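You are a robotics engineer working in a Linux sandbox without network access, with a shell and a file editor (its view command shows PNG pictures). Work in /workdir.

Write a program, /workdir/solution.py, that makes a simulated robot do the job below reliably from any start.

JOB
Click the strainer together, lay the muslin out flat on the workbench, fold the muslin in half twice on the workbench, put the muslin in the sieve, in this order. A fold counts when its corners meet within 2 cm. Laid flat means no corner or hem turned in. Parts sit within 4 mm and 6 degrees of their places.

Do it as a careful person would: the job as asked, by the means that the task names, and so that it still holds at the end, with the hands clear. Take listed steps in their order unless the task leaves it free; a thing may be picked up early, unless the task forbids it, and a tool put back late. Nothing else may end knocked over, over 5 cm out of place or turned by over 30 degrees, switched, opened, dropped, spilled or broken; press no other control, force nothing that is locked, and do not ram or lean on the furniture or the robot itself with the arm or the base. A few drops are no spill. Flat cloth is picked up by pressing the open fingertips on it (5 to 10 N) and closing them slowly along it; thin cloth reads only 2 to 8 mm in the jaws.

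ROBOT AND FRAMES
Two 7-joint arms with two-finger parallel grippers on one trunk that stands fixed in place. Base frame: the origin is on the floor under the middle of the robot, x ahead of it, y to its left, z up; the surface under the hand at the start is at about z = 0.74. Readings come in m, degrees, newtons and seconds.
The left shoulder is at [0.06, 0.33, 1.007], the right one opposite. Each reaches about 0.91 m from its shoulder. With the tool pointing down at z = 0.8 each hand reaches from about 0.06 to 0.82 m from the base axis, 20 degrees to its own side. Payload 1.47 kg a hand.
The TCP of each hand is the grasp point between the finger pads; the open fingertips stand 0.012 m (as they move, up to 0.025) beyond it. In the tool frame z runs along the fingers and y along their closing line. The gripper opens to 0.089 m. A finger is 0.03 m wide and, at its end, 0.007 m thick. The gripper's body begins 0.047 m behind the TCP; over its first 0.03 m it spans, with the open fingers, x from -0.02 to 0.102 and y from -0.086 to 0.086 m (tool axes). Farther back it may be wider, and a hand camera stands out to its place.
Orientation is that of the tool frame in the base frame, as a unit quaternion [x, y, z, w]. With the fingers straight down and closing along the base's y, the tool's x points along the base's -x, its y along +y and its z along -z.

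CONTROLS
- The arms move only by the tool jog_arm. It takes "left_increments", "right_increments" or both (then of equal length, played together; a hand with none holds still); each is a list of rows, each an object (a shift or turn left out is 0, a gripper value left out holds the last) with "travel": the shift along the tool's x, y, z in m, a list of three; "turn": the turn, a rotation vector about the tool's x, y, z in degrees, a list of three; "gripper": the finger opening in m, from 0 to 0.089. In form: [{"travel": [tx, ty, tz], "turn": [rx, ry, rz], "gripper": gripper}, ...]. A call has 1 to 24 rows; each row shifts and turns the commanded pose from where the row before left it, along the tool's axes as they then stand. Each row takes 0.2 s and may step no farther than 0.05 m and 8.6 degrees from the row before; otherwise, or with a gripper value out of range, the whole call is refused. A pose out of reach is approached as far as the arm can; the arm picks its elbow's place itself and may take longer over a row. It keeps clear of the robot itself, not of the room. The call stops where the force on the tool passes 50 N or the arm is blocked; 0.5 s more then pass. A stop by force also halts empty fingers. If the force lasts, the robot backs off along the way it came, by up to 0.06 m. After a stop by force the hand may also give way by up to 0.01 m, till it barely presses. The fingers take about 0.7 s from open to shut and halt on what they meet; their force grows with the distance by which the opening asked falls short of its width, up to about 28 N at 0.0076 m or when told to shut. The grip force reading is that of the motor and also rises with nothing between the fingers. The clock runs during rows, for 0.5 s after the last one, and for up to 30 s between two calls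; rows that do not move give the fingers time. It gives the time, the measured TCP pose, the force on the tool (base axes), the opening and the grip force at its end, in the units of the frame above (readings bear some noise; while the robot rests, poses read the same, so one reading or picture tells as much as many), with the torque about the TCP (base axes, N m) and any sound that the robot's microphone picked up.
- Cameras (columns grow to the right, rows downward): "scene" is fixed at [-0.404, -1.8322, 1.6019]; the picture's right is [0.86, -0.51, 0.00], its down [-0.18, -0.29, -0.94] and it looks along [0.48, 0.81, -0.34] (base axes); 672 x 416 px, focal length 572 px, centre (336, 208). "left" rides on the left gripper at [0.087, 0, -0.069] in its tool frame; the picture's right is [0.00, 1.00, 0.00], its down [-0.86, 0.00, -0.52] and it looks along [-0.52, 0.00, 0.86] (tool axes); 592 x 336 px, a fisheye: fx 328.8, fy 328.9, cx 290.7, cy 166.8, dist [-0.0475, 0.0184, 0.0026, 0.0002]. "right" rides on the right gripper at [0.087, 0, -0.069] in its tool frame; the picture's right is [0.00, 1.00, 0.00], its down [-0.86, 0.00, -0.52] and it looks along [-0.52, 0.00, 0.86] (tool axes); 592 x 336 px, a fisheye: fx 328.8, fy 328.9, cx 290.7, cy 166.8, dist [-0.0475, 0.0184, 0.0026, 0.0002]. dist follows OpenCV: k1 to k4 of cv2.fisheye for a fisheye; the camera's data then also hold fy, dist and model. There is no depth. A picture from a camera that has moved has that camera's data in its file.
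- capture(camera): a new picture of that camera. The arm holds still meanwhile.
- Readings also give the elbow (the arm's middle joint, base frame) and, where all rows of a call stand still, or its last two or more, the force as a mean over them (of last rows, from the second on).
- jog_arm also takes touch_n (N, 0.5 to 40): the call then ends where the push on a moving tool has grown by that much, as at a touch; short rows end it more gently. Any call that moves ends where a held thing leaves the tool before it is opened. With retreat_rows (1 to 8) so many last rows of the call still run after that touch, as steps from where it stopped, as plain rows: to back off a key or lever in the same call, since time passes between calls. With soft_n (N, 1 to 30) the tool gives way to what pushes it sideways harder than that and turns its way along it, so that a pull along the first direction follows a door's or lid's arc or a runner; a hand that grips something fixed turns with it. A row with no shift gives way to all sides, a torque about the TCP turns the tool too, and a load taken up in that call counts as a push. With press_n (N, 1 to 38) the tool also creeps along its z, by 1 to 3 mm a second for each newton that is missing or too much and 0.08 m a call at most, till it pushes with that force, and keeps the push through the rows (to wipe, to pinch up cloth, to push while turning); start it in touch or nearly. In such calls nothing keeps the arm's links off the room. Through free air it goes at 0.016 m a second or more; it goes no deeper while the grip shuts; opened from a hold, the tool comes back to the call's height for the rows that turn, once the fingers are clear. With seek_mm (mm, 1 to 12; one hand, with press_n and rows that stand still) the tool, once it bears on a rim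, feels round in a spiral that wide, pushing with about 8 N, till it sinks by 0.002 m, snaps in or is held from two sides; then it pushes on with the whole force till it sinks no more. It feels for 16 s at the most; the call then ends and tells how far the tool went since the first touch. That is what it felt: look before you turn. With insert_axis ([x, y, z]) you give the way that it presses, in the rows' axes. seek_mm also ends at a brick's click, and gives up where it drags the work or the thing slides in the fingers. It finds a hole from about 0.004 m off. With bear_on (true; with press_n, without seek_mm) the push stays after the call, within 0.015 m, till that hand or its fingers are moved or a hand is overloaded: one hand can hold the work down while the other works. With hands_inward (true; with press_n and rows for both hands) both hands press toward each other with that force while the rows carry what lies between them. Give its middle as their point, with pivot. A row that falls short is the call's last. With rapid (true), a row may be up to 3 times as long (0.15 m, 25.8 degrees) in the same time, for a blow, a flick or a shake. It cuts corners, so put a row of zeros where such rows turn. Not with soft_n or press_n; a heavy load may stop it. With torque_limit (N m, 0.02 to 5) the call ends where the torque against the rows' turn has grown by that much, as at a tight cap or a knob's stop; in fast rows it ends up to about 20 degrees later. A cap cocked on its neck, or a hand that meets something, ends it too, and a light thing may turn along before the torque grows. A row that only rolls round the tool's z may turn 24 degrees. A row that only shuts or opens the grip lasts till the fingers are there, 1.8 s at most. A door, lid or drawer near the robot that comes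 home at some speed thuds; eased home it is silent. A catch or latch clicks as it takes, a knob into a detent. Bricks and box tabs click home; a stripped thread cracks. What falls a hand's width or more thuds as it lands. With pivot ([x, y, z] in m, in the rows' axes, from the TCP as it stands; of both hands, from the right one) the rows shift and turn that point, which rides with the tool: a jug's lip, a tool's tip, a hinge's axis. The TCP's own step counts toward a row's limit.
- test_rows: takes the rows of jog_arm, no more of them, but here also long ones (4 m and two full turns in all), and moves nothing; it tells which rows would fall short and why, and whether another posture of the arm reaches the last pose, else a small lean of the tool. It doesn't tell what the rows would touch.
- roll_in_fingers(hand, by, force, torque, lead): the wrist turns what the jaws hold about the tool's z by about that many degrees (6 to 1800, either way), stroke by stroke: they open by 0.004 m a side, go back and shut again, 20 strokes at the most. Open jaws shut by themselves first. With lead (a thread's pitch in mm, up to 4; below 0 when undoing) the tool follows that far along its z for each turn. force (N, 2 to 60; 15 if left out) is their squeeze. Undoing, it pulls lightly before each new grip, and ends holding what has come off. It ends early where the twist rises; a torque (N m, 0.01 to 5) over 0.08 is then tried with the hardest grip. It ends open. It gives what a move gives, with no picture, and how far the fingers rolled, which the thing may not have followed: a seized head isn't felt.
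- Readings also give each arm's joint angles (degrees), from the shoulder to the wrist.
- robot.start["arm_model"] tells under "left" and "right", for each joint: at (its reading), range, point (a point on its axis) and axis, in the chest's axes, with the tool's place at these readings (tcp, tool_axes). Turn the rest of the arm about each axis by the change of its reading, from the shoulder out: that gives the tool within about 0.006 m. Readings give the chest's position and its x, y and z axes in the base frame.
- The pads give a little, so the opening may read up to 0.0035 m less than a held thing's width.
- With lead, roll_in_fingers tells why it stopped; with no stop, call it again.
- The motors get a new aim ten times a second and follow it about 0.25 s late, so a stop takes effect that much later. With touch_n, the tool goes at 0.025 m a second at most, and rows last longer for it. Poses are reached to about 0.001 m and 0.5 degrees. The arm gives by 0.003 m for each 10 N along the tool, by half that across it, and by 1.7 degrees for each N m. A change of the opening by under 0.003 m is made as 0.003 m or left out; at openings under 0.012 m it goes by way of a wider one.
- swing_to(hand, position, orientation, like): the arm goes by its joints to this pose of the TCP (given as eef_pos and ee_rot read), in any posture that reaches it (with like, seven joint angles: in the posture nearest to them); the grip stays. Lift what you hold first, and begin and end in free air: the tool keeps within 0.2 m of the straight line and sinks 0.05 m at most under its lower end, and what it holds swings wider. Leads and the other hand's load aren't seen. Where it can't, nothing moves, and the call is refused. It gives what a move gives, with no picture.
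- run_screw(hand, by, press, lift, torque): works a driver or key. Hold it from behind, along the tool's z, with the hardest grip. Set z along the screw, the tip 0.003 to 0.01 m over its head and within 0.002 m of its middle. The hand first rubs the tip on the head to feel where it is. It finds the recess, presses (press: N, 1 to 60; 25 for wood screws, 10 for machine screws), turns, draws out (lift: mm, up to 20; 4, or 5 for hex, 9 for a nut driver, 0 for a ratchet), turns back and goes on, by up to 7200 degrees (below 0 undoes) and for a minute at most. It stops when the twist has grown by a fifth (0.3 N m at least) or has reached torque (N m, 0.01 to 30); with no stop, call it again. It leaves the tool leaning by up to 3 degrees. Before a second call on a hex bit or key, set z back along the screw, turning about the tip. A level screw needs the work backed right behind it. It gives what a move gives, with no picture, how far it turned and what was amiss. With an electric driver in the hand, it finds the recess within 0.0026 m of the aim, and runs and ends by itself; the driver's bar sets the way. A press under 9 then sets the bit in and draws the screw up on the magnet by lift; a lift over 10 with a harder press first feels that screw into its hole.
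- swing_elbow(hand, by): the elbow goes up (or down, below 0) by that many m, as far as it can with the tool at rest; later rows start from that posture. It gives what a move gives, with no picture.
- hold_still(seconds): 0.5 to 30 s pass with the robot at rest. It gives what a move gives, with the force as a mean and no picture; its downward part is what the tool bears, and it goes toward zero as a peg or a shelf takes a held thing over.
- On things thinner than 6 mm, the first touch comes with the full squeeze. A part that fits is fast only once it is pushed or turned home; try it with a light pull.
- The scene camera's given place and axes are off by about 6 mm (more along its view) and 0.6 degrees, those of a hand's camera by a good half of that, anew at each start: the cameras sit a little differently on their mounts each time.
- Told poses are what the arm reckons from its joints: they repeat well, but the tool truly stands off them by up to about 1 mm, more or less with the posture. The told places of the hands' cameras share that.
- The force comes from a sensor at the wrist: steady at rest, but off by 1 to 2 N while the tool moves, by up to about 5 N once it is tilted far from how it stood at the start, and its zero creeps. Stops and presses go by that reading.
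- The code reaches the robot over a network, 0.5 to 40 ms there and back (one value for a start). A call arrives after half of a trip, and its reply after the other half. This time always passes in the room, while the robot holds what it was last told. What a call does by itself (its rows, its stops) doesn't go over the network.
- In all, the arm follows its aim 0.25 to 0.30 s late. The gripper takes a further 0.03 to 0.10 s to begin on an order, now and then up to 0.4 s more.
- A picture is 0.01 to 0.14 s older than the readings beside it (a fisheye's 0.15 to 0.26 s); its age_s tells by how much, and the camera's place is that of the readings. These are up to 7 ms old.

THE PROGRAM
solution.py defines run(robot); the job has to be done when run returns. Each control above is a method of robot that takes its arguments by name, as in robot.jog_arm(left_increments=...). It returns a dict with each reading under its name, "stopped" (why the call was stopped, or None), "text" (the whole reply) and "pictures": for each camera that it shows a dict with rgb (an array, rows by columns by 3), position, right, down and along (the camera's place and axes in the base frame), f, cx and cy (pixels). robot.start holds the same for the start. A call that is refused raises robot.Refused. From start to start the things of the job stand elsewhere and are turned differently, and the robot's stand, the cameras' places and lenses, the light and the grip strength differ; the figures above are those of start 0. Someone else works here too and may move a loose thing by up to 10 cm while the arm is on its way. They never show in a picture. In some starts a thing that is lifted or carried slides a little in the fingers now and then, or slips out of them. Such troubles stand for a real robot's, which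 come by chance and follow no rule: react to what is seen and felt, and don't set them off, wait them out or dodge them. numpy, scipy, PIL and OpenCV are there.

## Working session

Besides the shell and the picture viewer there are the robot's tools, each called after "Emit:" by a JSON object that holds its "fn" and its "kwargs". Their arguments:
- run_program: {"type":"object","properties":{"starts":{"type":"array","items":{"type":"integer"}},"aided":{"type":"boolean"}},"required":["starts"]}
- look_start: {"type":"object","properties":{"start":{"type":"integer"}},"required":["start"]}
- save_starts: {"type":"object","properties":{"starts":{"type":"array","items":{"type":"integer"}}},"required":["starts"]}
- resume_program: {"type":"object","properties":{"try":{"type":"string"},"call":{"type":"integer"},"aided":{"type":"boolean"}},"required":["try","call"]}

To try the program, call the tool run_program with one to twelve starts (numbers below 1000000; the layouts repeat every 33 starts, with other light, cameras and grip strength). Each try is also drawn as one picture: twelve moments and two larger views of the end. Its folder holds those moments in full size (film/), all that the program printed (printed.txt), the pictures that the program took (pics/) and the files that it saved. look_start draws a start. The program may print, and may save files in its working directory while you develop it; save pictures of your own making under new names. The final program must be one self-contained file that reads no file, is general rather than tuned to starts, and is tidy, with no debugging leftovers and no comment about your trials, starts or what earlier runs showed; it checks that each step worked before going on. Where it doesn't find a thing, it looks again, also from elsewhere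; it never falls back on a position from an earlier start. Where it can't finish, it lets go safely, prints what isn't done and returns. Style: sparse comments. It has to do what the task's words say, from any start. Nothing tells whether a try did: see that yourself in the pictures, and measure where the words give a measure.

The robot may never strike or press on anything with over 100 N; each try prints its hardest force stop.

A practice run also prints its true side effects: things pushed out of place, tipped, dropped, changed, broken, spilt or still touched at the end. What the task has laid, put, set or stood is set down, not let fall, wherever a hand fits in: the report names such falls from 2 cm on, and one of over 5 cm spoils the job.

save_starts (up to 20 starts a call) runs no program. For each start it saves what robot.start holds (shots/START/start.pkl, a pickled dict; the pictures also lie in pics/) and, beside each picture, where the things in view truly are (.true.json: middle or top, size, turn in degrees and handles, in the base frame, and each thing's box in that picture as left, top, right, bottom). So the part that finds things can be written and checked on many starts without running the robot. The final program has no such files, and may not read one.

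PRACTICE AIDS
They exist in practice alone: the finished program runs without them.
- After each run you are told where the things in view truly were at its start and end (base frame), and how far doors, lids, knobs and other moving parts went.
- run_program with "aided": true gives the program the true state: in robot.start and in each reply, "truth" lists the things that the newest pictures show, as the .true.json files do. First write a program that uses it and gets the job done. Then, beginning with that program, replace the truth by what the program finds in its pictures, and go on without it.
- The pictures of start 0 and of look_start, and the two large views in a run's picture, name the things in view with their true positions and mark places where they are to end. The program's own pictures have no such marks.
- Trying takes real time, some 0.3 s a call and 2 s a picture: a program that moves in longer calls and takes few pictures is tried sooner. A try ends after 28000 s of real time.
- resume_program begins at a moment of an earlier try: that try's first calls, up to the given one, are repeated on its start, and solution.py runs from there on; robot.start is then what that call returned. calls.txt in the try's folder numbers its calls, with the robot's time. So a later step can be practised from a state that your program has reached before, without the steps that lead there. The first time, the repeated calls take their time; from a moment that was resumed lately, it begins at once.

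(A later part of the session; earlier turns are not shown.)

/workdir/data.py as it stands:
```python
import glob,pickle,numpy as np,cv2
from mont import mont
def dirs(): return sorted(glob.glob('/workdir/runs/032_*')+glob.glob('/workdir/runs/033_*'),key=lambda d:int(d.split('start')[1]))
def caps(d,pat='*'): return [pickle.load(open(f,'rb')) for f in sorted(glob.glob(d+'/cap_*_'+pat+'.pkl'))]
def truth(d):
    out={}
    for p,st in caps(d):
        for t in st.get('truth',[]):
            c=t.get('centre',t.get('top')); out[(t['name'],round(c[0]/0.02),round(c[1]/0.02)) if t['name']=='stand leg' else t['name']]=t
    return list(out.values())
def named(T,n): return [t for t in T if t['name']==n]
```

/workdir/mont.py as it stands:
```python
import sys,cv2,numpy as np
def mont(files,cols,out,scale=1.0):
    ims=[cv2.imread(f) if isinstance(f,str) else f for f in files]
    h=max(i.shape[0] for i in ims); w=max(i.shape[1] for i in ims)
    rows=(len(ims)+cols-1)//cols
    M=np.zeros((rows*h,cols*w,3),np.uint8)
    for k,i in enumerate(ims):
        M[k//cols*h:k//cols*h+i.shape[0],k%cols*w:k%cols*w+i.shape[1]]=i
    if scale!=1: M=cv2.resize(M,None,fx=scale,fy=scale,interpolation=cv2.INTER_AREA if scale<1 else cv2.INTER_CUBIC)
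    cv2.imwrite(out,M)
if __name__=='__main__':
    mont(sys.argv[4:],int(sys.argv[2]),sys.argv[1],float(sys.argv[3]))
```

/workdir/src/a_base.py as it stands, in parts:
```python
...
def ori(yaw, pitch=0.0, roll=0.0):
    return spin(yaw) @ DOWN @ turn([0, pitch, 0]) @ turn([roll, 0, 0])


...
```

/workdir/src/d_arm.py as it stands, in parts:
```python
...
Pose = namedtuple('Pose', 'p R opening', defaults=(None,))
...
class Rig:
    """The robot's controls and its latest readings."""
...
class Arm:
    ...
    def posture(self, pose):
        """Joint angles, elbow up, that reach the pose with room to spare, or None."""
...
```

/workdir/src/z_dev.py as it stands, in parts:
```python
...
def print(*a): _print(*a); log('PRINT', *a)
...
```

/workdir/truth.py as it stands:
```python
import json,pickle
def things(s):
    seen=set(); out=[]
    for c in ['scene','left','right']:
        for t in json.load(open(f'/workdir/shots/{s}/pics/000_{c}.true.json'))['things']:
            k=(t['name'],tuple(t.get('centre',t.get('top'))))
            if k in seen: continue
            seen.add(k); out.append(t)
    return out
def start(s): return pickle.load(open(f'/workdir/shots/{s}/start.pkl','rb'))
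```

View /workdir/start0/pics/000_scene.png

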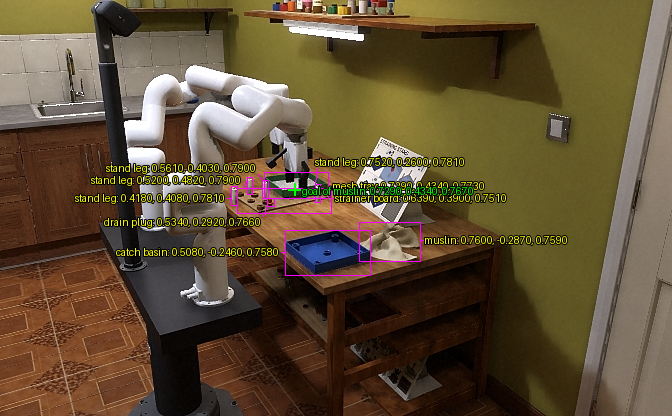

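```bash
cd /workdir && ls runs/034_start1 | head -60 | tr '\n' ' '; echo; grep -v '   \. ' runs/034_start1/log.txt | grep -v ' plan ' | cut -c1-190 | head -90; ls runs/026_start7 runs/010_start7 | tr '\n' ' '; cat lay.py | head -30
```

```text
calls.txt cap_005_right.pkl cap_008_right.pkl cap_011_right.pkl cap_014_right.pkl cap_017_right.pkl cap_020_left.pkl cap_023_left.pkl cap_026_left.pkl cap_029_left.pkl cap_032_left.pkl cap_035_right.pkl cap_045_left.pkl cap_048_left.pkl cap_051_left.pkl cap_054_left.pkl cap_057_left.pkl cap_060_left.pkl cap_063_left.pkl cap_070_left.pkl cap_078_left.pkl cap_081_left.pkl cap_084_left.pkl cap_090_left.pkl cap_098_left.pkl cap_101_left.pkl cap_104_left.pkl cap_110_left.pkl cap_118_left.pkl cap_121_left.pkl cap_125_left.pkl cap_132_left.pkl cap_147_left.pkl cap_150_left.pkl cap_153_left.pkl cap_156_left.pkl cap_159_left.pkl cap_162_left.pkl cap_165_left.pkl cap_168_left.pkl cap_171_left.pkl cap_174_left.pkl cap_177_left.pkl cap_180_left.pkl cap_189_left.pkl cap_192_left.pkl cap_195_left.pkl cap_198_left.pkl cap_201_left.pkl cap_204_left.pkl cap_207_left.pkl cap_210_left.pkl cap_213_left.pkl cap_216_left.pkl cap_219_left.pkl cap_222_left.pkl cap_225_left.pkl cap_228_left.pkl cap_231_left.pkl cap_234_left.pkl 
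  21.7 #14 CHECK basin [ 0.468 -0.303  0.758] err [-1.2  0.7  0. ] tilt 0/0 yaw 0.3 m 0.88 [ 0.3117 -1.2934 -0.0847  0.3209 -0.033  -0.1654]
  47.1 #32 rim 0.28 0.15
  47.1 #32 rim 0.34 0.15
  47.1 #32 CHECK tray [0.636 0.439 0.777] err [2.4 0.4 3.8] tilt 1/0 yaw -0.3 m 0.92
  47.1 #32 front 0.328678951174821 side -0.4479672503232527 board [0.5545 0.3558 0.74  ] 0.1056919542315813
  47.1 #32 CHECK plug [0.452 0.495 0.757] err [0.3 1.1 0. ] tilt 0/0  m 1.40
  47.1 #32 CHECK leg [0.469 0.183 0.751] err [-1.1  0.4 -0. ] tilt 90/90  m 1.33
  47.1 #32 CHECK leg [0.526 0.236 0.79 ] err [-0.6  0.7  0. ] tilt 0/0  m 1.31
  47.1 #32 CHECK leg [0.445 0.369 0.79 ] err [-0.4  2.6  0. ] tilt 0/0  m 1.14
  47.1 #32 CHECK leg [ 0.871 -0.057  0.751] err [ 343.5 -292.   -39. ] tilt 90/0  m 0.90
  55.8 #35 before drag [ 1.3241 -0.5053  0.    ] 0.9240506329113924
  85.2 #54 CHECK basin [0.461 0.034 0.758] err [0.  0.1 0. ] tilt 0/0 yaw -1.0 m 0.97 [ 0.2792  2.2127  8.2639  0.054  -0.1974  0.176 ]
  94.2 #60 refit [0.451  0.4946 0.757 ] 0 1.67 free [0.4509 0.4945 0.7595] 0 1.76
  94.2 #60 CHECK plug [0.451 0.495 0.757] err [-1.   0.6  0. ] tilt 0/0  m 1.67
 100.5 #63 before pick [-0.9609 -0.2601  0.    ] 0.686046511627907
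 106.6 #66 picked 0.0109
 118.1 #70 CHECK plug [0.46  0.034 0.799] err [-0.8  0.7  0.4] tilt 0/1  m 0.00 expected in hand
 118.1 #70 CHECK plug [0.46  0.034 0.799] err [-0.8  0.7  0.4] tilt 0/1  m 0.00 seen in hand
 118.1 #70 CHECK basin [0.461 0.034 0.758] err [0.  0.1 0. ] tilt 0/0 yaw -1.0 m 0.97 known
 118.1 #70 CHECK basin [0.461 0.035 0.758] err [-0.5  0.5  0. ] tilt 0/0 yaw -1.0 m 1.00 at hover
 120.8 #72 first stop [ 0.2586 -0.3804  8.2205]
 124.4 #73 !! ['the left tool went since the first touch: [-0.0004, 0.0005, -0.0063]', 'heard: snap', 'stopped in row 6 (left hand): it sank and bears again, or is held from two sides; the c
 124.4 #73 pressed [-0.0414  0.1196  0.7205] True
 133.7 #81 refit [0.5267 0.2357 0.79  ] 0 1.45 free [0.5267 0.2357 0.7905] 0 1.48
 133.7 #81 CHECK leg [0.527 0.236 0.79 ] err [-0.3  0.7  0. ] tilt 0/0  m 1.45
 138.2 #84 before pick [-0.9885 -0.8129  0.    ] 0.5431034482758621
 144.1 #87 picked 0.0217
 150.7 #90 CHECK leg [ 0.542 -0.047  0.823] err [ 0.3 -0.2  1.1] tilt 0/0  m 0.00 expected in hand
 150.7 #90 CHECK leg [ 0.541 -0.044  0.826] err [-1.3  2.7  4.1] tilt 6/0  m 0.61 seen in hand
 150.7 #90 CHECK basin [0.461 0.034 0.758] err [0.  1.1 0. ] tilt 0/0 yaw -1.0 m 0.97 known
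 150.7 #90 CHECK basin [0.461 0.034 0.758] err [0.1 1.2 0. ] tilt 0/0 yaw -1.0 m 0.85 at hover
 154.6 #92 first stop [ 0.2646 -0.6744  2.6364]
 156.3 #93 !! ['heard: snap']
 156.3 #93 pressed [ 2.0646 -1.8744  1.3364] True
 167.7 #101 refit [0.4442 0.3666 0.79  ] 0 1.48 free [0.4442 0.3665 0.7907] 0 1.47
 167.7 #101 CHECK leg [0.444 0.367 0.79 ] err [-0.8  0.6  0. ] tilt 0/0  m 1.48
 172.5 #104 before pick [ 0.5781 -0.1806  0.    ] 0.31896551724137934
 178.4 #107 picked 0.0217
 185.6 #110 CHECK leg [0.542 0.116 0.823] err [-0.1  0.4  0.1] tilt 0/1  m 0.00 expected in hand
 185.6 #110 CHECK leg [0.536 0.113 0.838] err [-5.8 -3.4 15.5] tilt 28/1  m 0.35 seen in hand
 185.6 #110 CHECK basin [0.461 0.034 0.758] err [-1.   2.1  0. ] tilt 0/0 yaw -0.0 m 0.97 known
 185.6 #110 CHECK basin [0.46  0.033 0.758] err [-1.5  0.6  0. ] tilt 0/0 yaw -0.2 m 1.00 at hover
 189.2 #112 first stop [ 0.0526 -0.2744  1.6364]
 190.9 #113 !! ['heard: snap']
 190.9 #113 pressed [ 1.2526 -0.5744  0.4364] True
 201.6 #121 refit [0.4696 0.1845 0.751 ] 90 1.71 free [0.4686 0.1849 0.7578] 102 1.32
 201.6 #121 CHECK leg [0.47  0.185 0.751] err [-0.4 -0.5 -0. ] tilt 90/90  m 1.71
 209.9 #125 before pick [-0.0575  0.4642  0.    ] 0.9132947976878613
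 216.0 #128 picked 0.0217
 225.7 #132 CHECK leg [0.379 0.115 0.823] err [ 0.8  0.4 -0.1] tilt 0/0  m 0.00 expected in hand
 225.7 #132 CHECK leg [0.377 0.115 0.826] err [-0.7 -0.2  3.3] tilt 21/0  m 0.34 seen in hand
 225.7 #132 CHECK basin [0.461 0.034 0.758] err [-2.   2.1  0. ] tilt 0/0 yaw -0.0 m 0.97 known
 225.7 #132 CHECK basin [0.462 0.031 0.758] err [-1.3 -1.4  0. ] tilt 0/0 yaw -2.3 m 0.82 at hover
 228.2 #134 first stop [ 0.0768 -0.373  18.5321]
 246.7 #135 !! ['the left tool went since the first touch: [-0.0051, 0.0017, 0.0]']
 246.7 #135 pressed [-4.6232  0.627   1.3321] False
 261.4 #141 !! ['heard: snap']
 261.4 #141 push_on True 0.00014136013499799205 True
 262.4 #142 PRINT trying again: no further part is seen within reach
 315.1 #165 CHECK leg [0.359 0.267 0.781] err [-1.6  1.8  0. ] tilt 0/0  m 0.94
 324.1 #171 CHECK basin [0.458 0.034 0.758] err [-0.7  0.8  0. ] tilt 0/0 yaw -0.8 m 0.90
 331.6 #177 refit [0.3604 0.2653 0.781 ] 0 1.59 free [0.3604 0.2653 0.7816] 0 1.6
 331.6 #177 CHECK leg [0.36  0.265 0.781] err [-0.6  0.3  0. ] tilt 0/0  m 1.59
 334.9 #180 before pick [0.3155 0.2377 0.    ] 0.8983050847457628
 340.9 #183 picked 0.0217
 344.2 #184 !! ['heard: thud', 'stopped in row 15 (left hand): the held thing left the tool; the commanded pose is now the measured one']
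 344.2 #184 PRINT trying again: stopped in row 15 (left hand): the held thing left the tool; the commanded pose is now the measured one
 345.2 #185 !! ['heard: thud']
 449.9 #255 CHECK basin [0.458 0.034 0.758] err [-0.9  0.8  0. ] tilt 0/0 yaw -0.8 m 0.91
 449.9 #255 PRINT trying again: no further part is seen within reach
 551.7 #324 CHECK basin [0.458 0.034 0.758] err [-0.8  0.7  0. ] tilt 0/0 yaw -0.8 m 0.91
 551.7 #324 PRINT trying again: no further part is seen within reach
 654.5 #393 CHECK basin [0.458 0.034 0.758] err [-0.8  0.7  0. ] tilt 0/0 yaw -0.8 m 0.91
 654.5 #393 PRINT Traceback (most recent call last):
  File "solution.py", line 1165, in run
    try: _run(_Spy(robot))
         ~~~~^^^^^^^^^^^^^
  File "solution.py", line 1123, in run
    Assembly(rig, bench).run()
    ~~~~~~~~~~~~~~~~~~~~~~~~^^
  File "solution.py", line 848, in run
    self.attempt(self.next_part, 5, self.look_again)
    ~~~~~~~~~~~~^^^^^^^^^^^^^^^^^^^^^^^^^^^^^^^^^^^^
  File "solution.py", line 856, in attempt
    return step()
  File "solution.py", line 955, in next_part
    raise Failed('no further part is seen within reach')
<run_path>.Failed: no further part is seen within reach

 654.5 #393 END wall 635 cpu 64
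runs/010_start7: calls.txt cap_001_right.pkl cap_002_right.pkl cap_003_scene.pkl film film.png log.txt pics printed.txt solution.py  runs/026_start7: calls.txt cap_001_right.pkl cap_002_right.pkl cap_003_left.pkl cap_004_right.pkl cap_005_left.pkl cap_006_right.pkl cap_007_left.pkl cap_008_right.pkl cap_009_left.pkl cap_010_right.pkl cap_011_left.pkl cap_012_right.pkl cap_013_left.pkl film film.png log.txt pics printed.txt solution.py from truth import *
import numpy as np, cv2
from mont import mont
def rect(t):
    c=np.array(t.get('centre',t.get('top'))[:2]); a=np.radians(t['yaw']); R=np.array([[np.cos(a),-np.sin(a)],[np.sin(a),np.cos(a)]])
    s=np.array(t['size'][:2])/2
    if t['name']=='stand leg' and t['tilt']>45: s=np.array([0.011,0.041])
    return c+(np.array([[1,1],[1,-1],[-1,-1],[-1,1]])*s)@R.T
if __name__=='__main__':
  ims=[]
  for s in range(33):
    T=things(s); im=np.full((260,400,3),255,np.uint8)
    px=lambda P:np.c_[(0.72-P[:,1])*300,(1.05-P[:,0])*300]
    for t in T:
        if t['name'] in('muslin','sieve'): continue
        cv2.polylines(im,[(px(rect(t))*16).astype(np.int32)],True,{'catch basin':(255,0,0),'mesh tray':(0,160,0),'drain plug':(0,0,255),'stand leg':(0,0,0)}.get(t['name'],(90,140,180)),1,cv2.LINE_AA,4)
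    B=rect([t for t in T if t['name']=='catch basin'][0]); D=[t for t in T if t['name']=='strainer board']
    g=rect(D[0])[:,1].min()-B[:,1].max() if D else 0
    cv2.putText(im,'%d gap %.3f'%(s,g),(5,15),0,0.5,(0,0,0)); ims.append(im); print(s,round(g,3),end='; ')
  mont(ims,5,'tmp/m.jpg',0.95)
```

```bash
cd /workdir && for r in 008 009 010 012 021 022 023 024 026; do echo "=== $r"; head -2 runs/${r}_start7/calls.txt | cut -c1-200; awk '/^def run\(robot\)/{f=1} f' runs/${r}_start7/solution.py | cut -c1-220; done
```

```text
=== 008
1 1.2 s jog_arm
2 4.1 s jog_arm
def run(robot):
    b = Bot(robot)
    b.cap('right')
    c = b.cloth()
    b.move('right', [0.45, -0.2, 0.95], ori(-90))
    xy = c[3][:2] + np.array([0.018, -0.018])
    b.move('left', xyz(xy, 0.95), ori(60))
    b.move('left', xyz(xy, 0.9), ori(135))
    pinch(b, 'left', xy, ori(135), 0.025)
    b.move('left', [0.42, 0.14, 0.80], step=0.02)
    b.cap('left'); c = b.cloth()
    xy = c[2][:2] + np.array([0.0, 0.02])
    pinch(b, 'right', xy, ori(-100), 0.025)
    b.go({'left': [([0.45, 0.13, 0.85], ori(135)), ([0.5, 0.13, 1.1], ori(135))], 'right': [([0.45, -0.11, 0.85], ori(-135)), ([0.5, -0.11, 1.1], ori(-135))]}, step=0.025)
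    b.cap('scene'); b.cloth()
    for d in (0.01, 0.02, 0.025):
        b.go({'left': [([0.5, 0.13 + d, 1.1],)], 'right': [([0.5, -0.11 - d, 1.1],)]}, step=0.005)
        print(d, b.force('left'), b.force('right'))
    b.cap('scene'); b.cloth(); b.cap('left')
    L = about([0, 1, 0], -20)
    b.go({'left': [([0.66, 0.15, 1.09], L @ ori(135))], 'right': [([0.66, -0.13, 1.09], L @ ori(-135))]}, step=0.015)
    b.cap('scene'); b.cloth()
    b.go({'left': [([0.64, 0.17, 1.03], L @ ori(135)), ([0.42, 0.17, 0.82], ori(135)), ([0.38, 0.17, 0.78], ori(135))], 'right': [([0.64, -0.11, 1.03], L @ ori(-135)), ([0.42, -0.11, 0.82], ori(-135)), ([0.38, -0.11, 0.7
    b.cap('scene'); b.cloth()
=== 009
1 1.2 s jog_arm
2 4.1 s jog_arm
def run(robot):
    b = Bot(robot)
    b.cap('right')
    c = b.cloth()
    b.move('right', [0.45, -0.2, 0.95], ori(-90))
    xy = c[3][:2] + np.array([0.018, -0.018])
    b.move('left', xyz(xy, 0.95), ori(60))
    b.move('left', xyz(xy, 0.9), ori(135))
    for w in (0.035, 0.045, 0.055):
        pinch(b, 'left', xy, ori(135), w)
        if b.s['left_opening'] > 0.001: break
        b.move('left', b.pos('left') + UP * 0.03)
    b.move('left', [0.42, 0.14, 0.80], step=0.02)
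    b.cap('left'); c = b.cloth()
    xy = c[2][:2] + np.array([0.0, 0.02])
    pinch(b, 'right', xy, ori(-100), 0.035)
    b.go({'left': [([0.45, 0.13, 0.85], ori(135)), ([0.5, 0.13, 1.1], ori(135))], 'right': [([0.45, -0.11, 0.85], ori(-135)), ([0.5, -0.11, 1.1], ori(-135))]}, step=0.025)
    b.cap('scene'); b.cloth()
    for d in (0.01, 0.02, 0.025):
        b.go({'left': [([0.5, 0.13 + d, 1.1],)], 'right': [([0.5, -0.11 - d, 1.1],)]}, step=0.005)
        print(d, b.force('left'), b.force('right'))
    b.cap('scene'); b.cloth(); b.cap('left')
    L = about([0, 1, 0], -20)
    b.go({'left': [([0.66, 0.15, 1.09], L @ ori(135))], 'right': [([0.66, -0.13, 1.09], L @ ori(-135))]}, step=0.015)
    b.cap('scene'); b.cloth()
    b.go({'left': [([0.64, 0.17, 1.03], L @ ori(135)), ([0.42, 0.17, 0.82], ori(135)), ([0.38, 0.17, 0.78], ori(135))], 'right': [([0.64, -0.11, 1.03], L @ ori(-135)), ([0.42, -0.11, 0.82], ori(-135)), ([0.38, -0.11, 0.7
    b.cap('scene'); b.cloth()
=== 010
1 1.2 s jog_arm
2 4.1 s jog_arm
def run(robot):
    b = Bot(robot)
    b.go({'left': [([0.30, 0.15, 0.78],), ([0.30, 0.15, 0.770],)], 'right': [([0.30, -0.125, 0.78],), ([0.30, -0.125, 0.770],)]}, step=0.02)
    b.go({h: [(None, None, 0.045)] for h in HANDS})
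    b.cap('right'); b.cloth()
    b.go({h: [(b.pos(h) + UP * 0.15, None, 0.045)] for h in HANDS})
    b.move('left', [0.35, 0.35, 1.0], ori(135), 0.089)
    b.move('right', *look_pose([0.46, 0.02, 0.74], 0.42, -90, 0), 0.089); b.cap('right'); b.cloth(); b.cap('scene')
=== 012
1 1.2 s jog_arm
2 4.1 s jog_arm
def run(robot):
    b = Bot(robot)
    b.cap('right'); c = b.cloth()
    R = {'left': ori(90), 'right': ori(-90)}
    P = {'left': c[0][:2] + [-0.015, -0.015], 'right': c[1][:2] + [-0.015, 0.015]}
    b.move('right', xyz(P['right'], 0.85), R['right'])
    b.move('left', xyz(P['left'], 0.85), R['left'])
    pinchN(b, {h: (P[h], R[h]) for h in HANDS}, 0.045)
    b.cap('left'); b.cap('right'); c = b.cloth()
    Q = {'left': c[3][:2] + [0.015, -0.015], 'right': c[2][:2] + [0.015, 0.015]}
    for f, z in ((0.1, 0.06), (0.3, 0.125), (0.5, 0.14), (0.7, 0.11), (0.9, 0.05)):
        b.go({h: [(xyz(P[h] + (Q[h] - P[h]) * f, 0.765 + z), R[h])] for h in HANDS}, step=0.02)
        b.cap('right'); c = b.cloth()
    Q = {'left': c[3][:2] + [0.015, -0.015], 'right': c[2][:2] + [0.015, 0.015]}
    b.go({h: [(xyz(Q[h], 0.775), R[h])] for h in HANDS}, step=0.015)
    b.cap('left'); b.cap('right'); c = b.cloth()
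    b.go({h: [(None, None, 0.04)] for h in HANDS})
    b.cap('right'); c = b.cloth()
    b.go({h: [(b.pos(h) + UP * 0.08,)] for h in HANDS}, step=0.02)
    b.cap('left'); b.cap('right'); c = b.cloth()
=== 021
1 1.2 s jog_arm
2 4.1 s jog_arm
def run(robot):
    b = Bot(robot)
    h = 'right'; XE = 0.24; Y = -0.03
    for L in (35, 40, 45, 50):
      for w, zl in ((0.08, 0.70), (0.06, 0.71), (0.0, 0.742)):
        R = ori(-90, 0, -L)
        P = np.array([XE - 0.004, Y, zl]) + R[:, 1] * w / 2 - R[:, 2] * tip(w)
        r = robot.test_rows(right_increments=b.rows(h, [(P + UP * 0.1, R), (P, R)]))
        print(L, w, P, r['text'][:200])
    R = ori(-90, 0, -42)
    def low(x, z, w): return (np.array([x, Y, z]) + R[:, 1] * w / 2 - R[:, 2] * tip(w), R, w)
    b.go({h: [low(XE - 0.004, 0.82, 0.08), low(XE - 0.035, 0.75, 0.08), low(XE - 0.035, 0.70, 0.08), low(XE - 0.004, 0.70, 0.08)]}, step=0.02)
    b.cap('left'); b.cap(h); b.cloth()
    b.play({h: [low(XE - 0.004, z, 0.08) for z in np.linspace(0.70, 0.742, 5)] + [low(XE - 0.004, 0.742, g) for g in np.linspace(0.08, 0.03, 6)]})
    b.cap('left'); b.cap(h); b.cloth()
    b.play({h: [low(XE - 0.004, 0.742, g) for g in np.linspace(0.03, 0, 5)]})
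    b.cap('left'); b.cap(h); b.cloth()
    def at(x, z, roll):
        R = ori(-90, 0, roll); return (np.array([x, Y, z]) - R[:, 2] * 0.0245, R, None)
    for w in ([at(0.26, 0.765, -15), at(0.29, 0.78, 10)], [at(0.34, 0.80, 30)], [at(0.40, 0.805, 35),at(0.46, 0.79, 35)], [at(0.500, 0.755, 30)]):
        b.go({h: w}, step=0.015)
        b.cap('left'); b.cap(h); b.cloth()
    b.grip(h, 0.02)
    b.move(h, b.pos(h) - b.rot(h)[:, 2] * 0.08, step=0.02)
    b.cap('left'); b.cap(h); b.cloth()
=== 022
1 1.2 s jog_arm
2 4.1 s jog_arm
def run(robot):
    b = Bot(robot)
    h = 'right'; XE = 0.24; Y = -0.003
    slide(b, h, [0.375, 0], -90, [0.007, 0], 1)
    R = ori(-90, 0, -33); W = 0.085
    def low(x, z, w): return (np.array([x, Y, z]) + R[:, 1] * w / 2 - R[:, 2] * tip(w), R, w)
    b.go({h: [low(XE - 0.02, 0.82, W), low(XE - 0.032, 0.745, W), low(XE - 0.022, 0.725, W), low(XE - 0.004, 0.712, W)]}, step=0.02)
    b.cap('left'); b.cap(h); b.cloth()
    b.play({h: [low(XE - 0.004, z, W) for z in np.linspace(0.712, 0.745, 7)] + [low(XE - 0.004, 0.745, g) for g in np.linspace(W, 0.03, 8)]})
    b.cap('left'); b.cap(h); b.cloth()
    b.play({h: [low(XE - 0.004, 0.745, g) for g in np.linspace(0.03, 0, 5)]})
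    b.cap('left'); b.cap(h); b.cloth()
    def at(x, z, roll):
        R = ori(-90, 0, roll); return (np.array([x, Y, z]) - R[:, 2] * 0.0245, R, None)
    for w in ([at(0.26, 0.765, -15), at(0.29, 0.78, 10)], [at(0.34, 0.80, 30)], [at(0.40, 0.805, 35),at(0.46, 0.79, 35)], [at(0.505, 0.755, 30)]):
        b.go({h: w}, step=0.015)
        b.cap('left'); b.cap(h); b.cloth()
    b.grip(h, 0.02)
    b.move(h, b.pos(h) - b.rot(h)[:, 2] * 0.08, step=0.02)
    b.cap('left'); b.cap(h); b.cloth()
=== 023
1 1.2 s jog_arm
2 4.1 s jog_arm
def run(robot):
    b = Bot(robot)
    h = 'right'; XE = 0.24; Y = -0.008
    b.go({h: [tipat(0.505, Y, 0.765, 35), tipat(0.524, Y, 0.752, 35)]}, step=0.015)
    b.cap('left'); b.cloth()
    b.grip(h, 0.016)
    b.go({h: [(b.pos(h) + [0.03, 0, 0.01],), (b.pos(h) + [0.03, 0, 0.08],)]}, step=0.015)
    b.cap('left'); b.cap(h); c = b.cloth()
    xy = c[:, :2].mean(0) + [-0.012, 0.012]
    b.move(h, xyz(xy, 0.82), ori(-90), 0.0)
    b.move(h, xyz(xy, 0.785))
    b.move(h, xyz(xy, 0.755), touch_n=5, step=0.002)
    b.play({h: [(b.pos(h), b.rot(h))] * 6}, press_n=10)
    b.move(h, xyz(xy, 0.85))
    b.cap('left'); b.cap(h); c = b.cloth()
=== 024
1 1.2 s jog_arm
2 4.1 s jog_arm
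def run(robot):
    b = Bot(robot)
    XE = 0.24
    h = 'right'
    b.move('left', [0.35, 0.35, 1.0], ori(90))
    mid = np.array([0.466, 0.002])
    slide(b, h, mid, -90 - TURN / 2, np.array([XE - 0.024 + HALF, 0.0]) - mid, TURN * 1.09)
    b.cap(h); b.cloth()
    p, R = look_pose([0.42, 0.2, 0.82], 0.45, 65 - 360, 65)
    b.swing(h, p, R)
    h = 'left'
    b.swing(h, [0.28, 0.0, 0.9], ori(-90, 0, -20))
    scoop(b, h, XE, 0.0)
    b.cap('right'); b.cap(h); b.cloth()
    L = 2 * HALF - 0.02; X = 0.542 - HALF + 0.02; Z = 0.767
    for w in ([tipat(XE + 0.01, 0, 0.80, -45), tipat(XE + 0.06, 0, 0.74 + L + 0.02, -35)], [tipat(0.5, 0.1, 0.85 + L, -35), tipat(X + L, 0.324, Z + L + 0.05, -35)],
              [tipat(X + L * 0.95, 0.324, Z + L, -35), tipat(X + L * 0.6, 0.324, Z + L * 0.65, -45)], [tipat(X + L * 0.2, 0.324, Z + L * 0.3, -45), tipat(X, 0.324, Z + 0.015, -33)]):
        b.go({h: w}, step=0.02)
        b.cap('right'); b.cap(h); b.cloth()
    b.grip(h, 0.02)
    b.move(h, b.pos(h) - b.rot(h)[:, 2] * 0.08, step=0.015)
    b.cap('right'); b.cap(h); b.cloth()
=== 026
1 1.2 s jog_arm
2 4.1 s jog_arm
def run(robot):
    b = Bot(robot)
    XE = 0.24
    h = 'right'
    b.swing('left', [0.35, 0.40, 1.0], ori(-90))
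    mid = np.array([0.466, 0.002])
    slide(b, h, mid, -60, np.array([XE - OVER + HALF, 0.0]) - mid, TURN * 1.03)
    b.cap(h); c = b.cloth(); print(b.thing('muslin')[0]['centre'])
    p, R = look_pose([0.42, 0.15, 0.82], 0.45, 100 - 360, 55)
    b.swing(h, p, R)
    h = 'left'
    b.swing(h, [0.30, 0.08, 0.93], ori(-90, 0, -20))
    Y = c[:, 1].mean() + DY
    scoop(b, h, XE, Y)
    b.cap('right'); b.cap(h); b.cloth()
    L = 2 * HALF - 0.028; Z = 0.767; A = 4 + 45
    def T(d, z, roll):
        p, R, _ = tipat(d - HALF + 0.035, 0, z, roll)
        return (rot('z', A) @ p + [0.542, 0.324, 0], rot('z', A) @ R, None)
    for w in ([tipat(XE + 0.01, Y, 0.80, -45), tipat(XE + 0.06, Y, 0.74 + L + 0.02, -35)], [tipat(0.5, 0.1, 0.85 + L, -35), T(L, Z + L + 0.05, -35)],
              [T(L * 0.9, Z + L, -35), T(L * 0.6, Z + L * 0.65, -45)], [T(L * 0.2, Z + L * 0.3, -45), T(0, Z + 0.03, -33)]):
        b.go({h: w}, step=0.02)
        b.cap('right'); b.cap(h); b.cloth()
    b.grip(h, 0.025)
    b.move(h, b.pos(h) - b.rot(h)[:, 2] * 0.08, step=0.015)
    b.cap('right'); b.cap(h); b.cloth()
```

View /workdir/runs/026_start7/film.png

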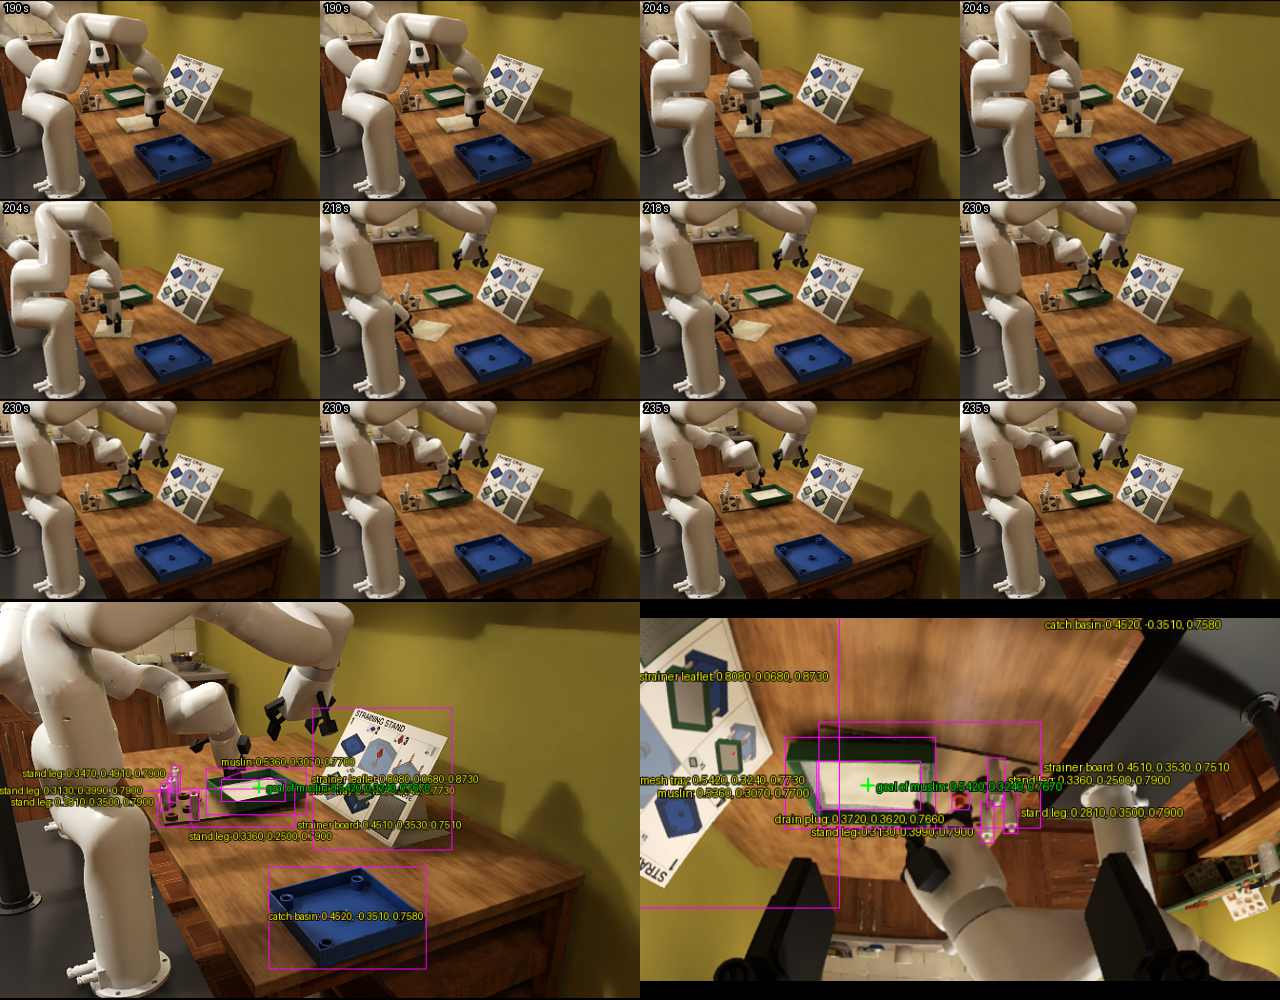

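```bash
cd /workdir && cat > t11.py <<'E'
from vt import *
from truth import start,things
class R_: pass
r=R_(); r.start=start(0); rig=Rig(r); a=rig.left
for x in (0.27,0.28,0.29,0.30,0.31,0.32,0.34):
    for z in (0.765,0.80,0.88,0.95):
        lim=a.limits.copy(); a.limits=lim+[-20,20]
        q=a.posture(Pose(np.array([x,0.33,z]),ori(180))); a.limits=lim
        print(x,z,None if q is None else q.round(),end=' | ')
    print()
P=[]
for s in range(33):
    T=things(s); m=[t for t in T if t['name']=='muslin'][0]['centre']
    for t in T:
        if t['name'] in('stand leg','drain plug'): P.append([*t['centre'][:2],t['centre'][0]-m[0]+0.37,t['centre'][1]-m[1]+0.153])
P=np.array(P); print(P.min(0),P.max(0))
print(np.array([[*t['centre'][:2],t['yaw']] for s in range(33) for t in things(s) if t['name']=='mesh tray']).T)
print(np.array([[*t['centre'][:2],t['yaw']] for s in range(33) for t in things(s) if t['name']=='catch basin']).T)
print(np.array([[t['centre'][0]-0.37,t['centre'][1]-0.153] for s in range(33) for t in things(s) if t['name']=='muslin']).T.round(2))
E
python3 t11.py; cat t10.py | head -40
```

```text
0.27 0.765 [ -0. -24.   0. 181.   0.  23.  -0.] | 0.27 0.8 [ -0. -37.   0. 180.   0.  37.  -0.] | 0.27 0.88 [ -0. -53.   0. 172.   0.  61.  -0.] | 0.27 0.95 [ -0. -57.   0. 162.   0.  75.  -0.] | 
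0.28 0.765 [ -0. -21.   0. 179.   0.  23.  -0.] | 0.28 0.8 [ -0. -34.   0. 178.   0.  36.  -0.] | 0.28 0.88 [ -0. -50.   0. 171.   0.  59.  -0.] | 0.28 0.95 [ -0. -54.   0. 161.   0.  73.  -0.] | 
0.29 0.765 [ -0. -19.   0. 177.   0.  22.  -0.] | 0.29 0.8 [ -0. -30.   0. 176.   0.  34.  -0.] | 0.29 0.88 [ -0. -46.   0. 169.   0.  57.  -0.] | 0.29 0.95 [ -0. -51.   0. 160.   0.  72.  -0.] | 
0.3 0.765 [ -0. -16.   0. 175.   0.  21.  -0.] | 0.3 0.8 [ -0. -27.   0. 174.   0.  33.  -0.] | 0.3 0.88 [ -0. -43.   0. 168.   0.  56.  -0.] | 0.3 0.95 [ -0. -49.   0. 158.   0.  70.  -0.] | 
0.31 0.765 [ -0. -14.   0. 173.   0.  21.  -0.] | 0.31 0.8 [ -0. -25.   0. 172.   0.  32.  -0.] | 0.31 0.88 [ -0. -40.   0. 166.   0.  54.  -0.] | 0.31 0.95 [ -0. -46.   0. 157.   0.  69.  -0.] | 
0.32 0.765 [ -0. -12.   0. 171.   0.  21.  -0.] | 0.32 0.8 [ -0. -22.   0. 170.   0.  31.  -0.] | 0.32 0.88 [ -0. -37.   0. 164.   0.  53.  -0.] | 0.32 0.95 [ -0. -43.   0. 156.   0.  67.  -0.] | 
0.34 0.765 [ -0.  -8.   0. 167.   0.  21.  -0.] | 0.34 0.8 [ -0. -17.   0. 167.   0.  31.  -0.] | 0.34 0.88 [ -0. -32.   0. 161.   0.  51.  -0.] | 0.34 0.95 [ -0. -38.   0. 153.   0.  65.  -0.] | 
[0.266 0.066 0.002 0.557] [0.752 0.593 0.362 0.978]
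[[   0.729    0.634    0.713    0.652    0.63     0.662    0.627    0.542    0.597    0.507    0.533    0.575    0.564    0.599    0.606    0.601    0.605    0.694    0.683    0.645    0.685
     0.694    0.627    0.685    0.594    0.576    0.662    0.6      0.597    0.536    0.676    0.638    0.55 ]
 [   0.434    0.439    0.388    0.402    0.178    0.263    0.537    0.324    0.481    0.458    0.383    0.268    0.269    0.33     0.398    0.312    0.517    0.44     0.333    0.272    0.409
     0.223    0.402    0.281    0.471    0.431    0.482    0.398    0.301    0.461    0.386    0.43     0.393]
 [ -93.    -116.      89.      78.      90.       0.     139.    -176.     101.    -100.     159.    -128.     -99.     100.       1.     -83.     177.     -92.     -84.     -98.     -74.
   -72.    -171.      74.     -18.     105.     173.     -83.     102.     104.      72.      87.      75.   ]]
[[  0.508   0.469   0.52    0.479   0.531   0.466   0.468   0.373   0.418   0.369   0.373   0.412   0.419   0.426   0.421   0.417   0.408   0.466   0.517   0.48    0.528   0.515   0.416   0.529
    0.42    0.414   0.478   0.425   0.424   0.38    0.51    0.418   0.366]
 [ -0.246  -0.304  -0.145  -0.273  -0.37   -0.306  -0.26   -0.278  -0.318  -0.296  -0.298  -0.186  -0.261  -0.24   -0.212  -0.297  -0.144  -0.293  -0.324  -0.321  -0.315  -0.327  -0.291  -0.255
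   -0.212  -0.268  -0.178  -0.272  -0.279  -0.236  -0.344  -0.245  -0.158]
 [-90.    -96.    -83.    -87.    -89.    -91.    -90.    -96.    -91.    -91.    -94.    -89.    -84.    -86.    -91.    -87.    -91.    -88.    -87.    -89.    -92.    -91.    -90.    -87.
  -87.    -87.    -86.    -90.    -93.    -92.    -90.    -95.    -90.   ]]
[[ 0.39  0.34  0.39  0.34  0.39  0.34  0.34  0.24  0.29  0.24  0.24  0.29  0.29  0.29  0.29  0.29  0.29  0.34  0.39  0.34  0.39  0.39  0.29  0.39  0.29  0.29  0.34  0.29  0.29  0.24  0.39  0.29
   0.24]
 [-0.44 -0.44 -0.34 -0.44 -0.49 -0.49 -0.39 -0.44 -0.44 -0.44 -0.44 -0.39 -0.39 -0.44 -0.39 -0.54 -0.34 -0.44 -0.49 -0.49 -0.49 -0.49 -0.49 -0.44 -0.39 -0.44 -0.39 -0.44 -0.44 -0.44 -0.49 -0.44
  -0.34]]
from vt import *
r=Run(34); V=r.views(18,32); R=r.views(0,17)
b=Bench(None); b.basin=find_square(BASIN,R,BENCH,'xyw'); b.tray=find_square(TRAY,V,BOARD,'xyzw'); b.board=find_board(V,[b.tray,b.basin]); b.map_floor(V,R)
ims=[np.clip((b.floor-0.73)*3000,0,255)]+[agreed(top_views(V,'plastic',z,[b.tray]),2,0.2)*255 for z in (0.818,0.758)]
mont([cv2.applyColorMap(np.uint8(i),cv2.COLORMAP_TURBO)[::-1,::-1] for i in ims],3,'tmp/m.jpg',0.7)
b.take_stock(V); print([(p.centre,p.match) for p in b.parts])
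```

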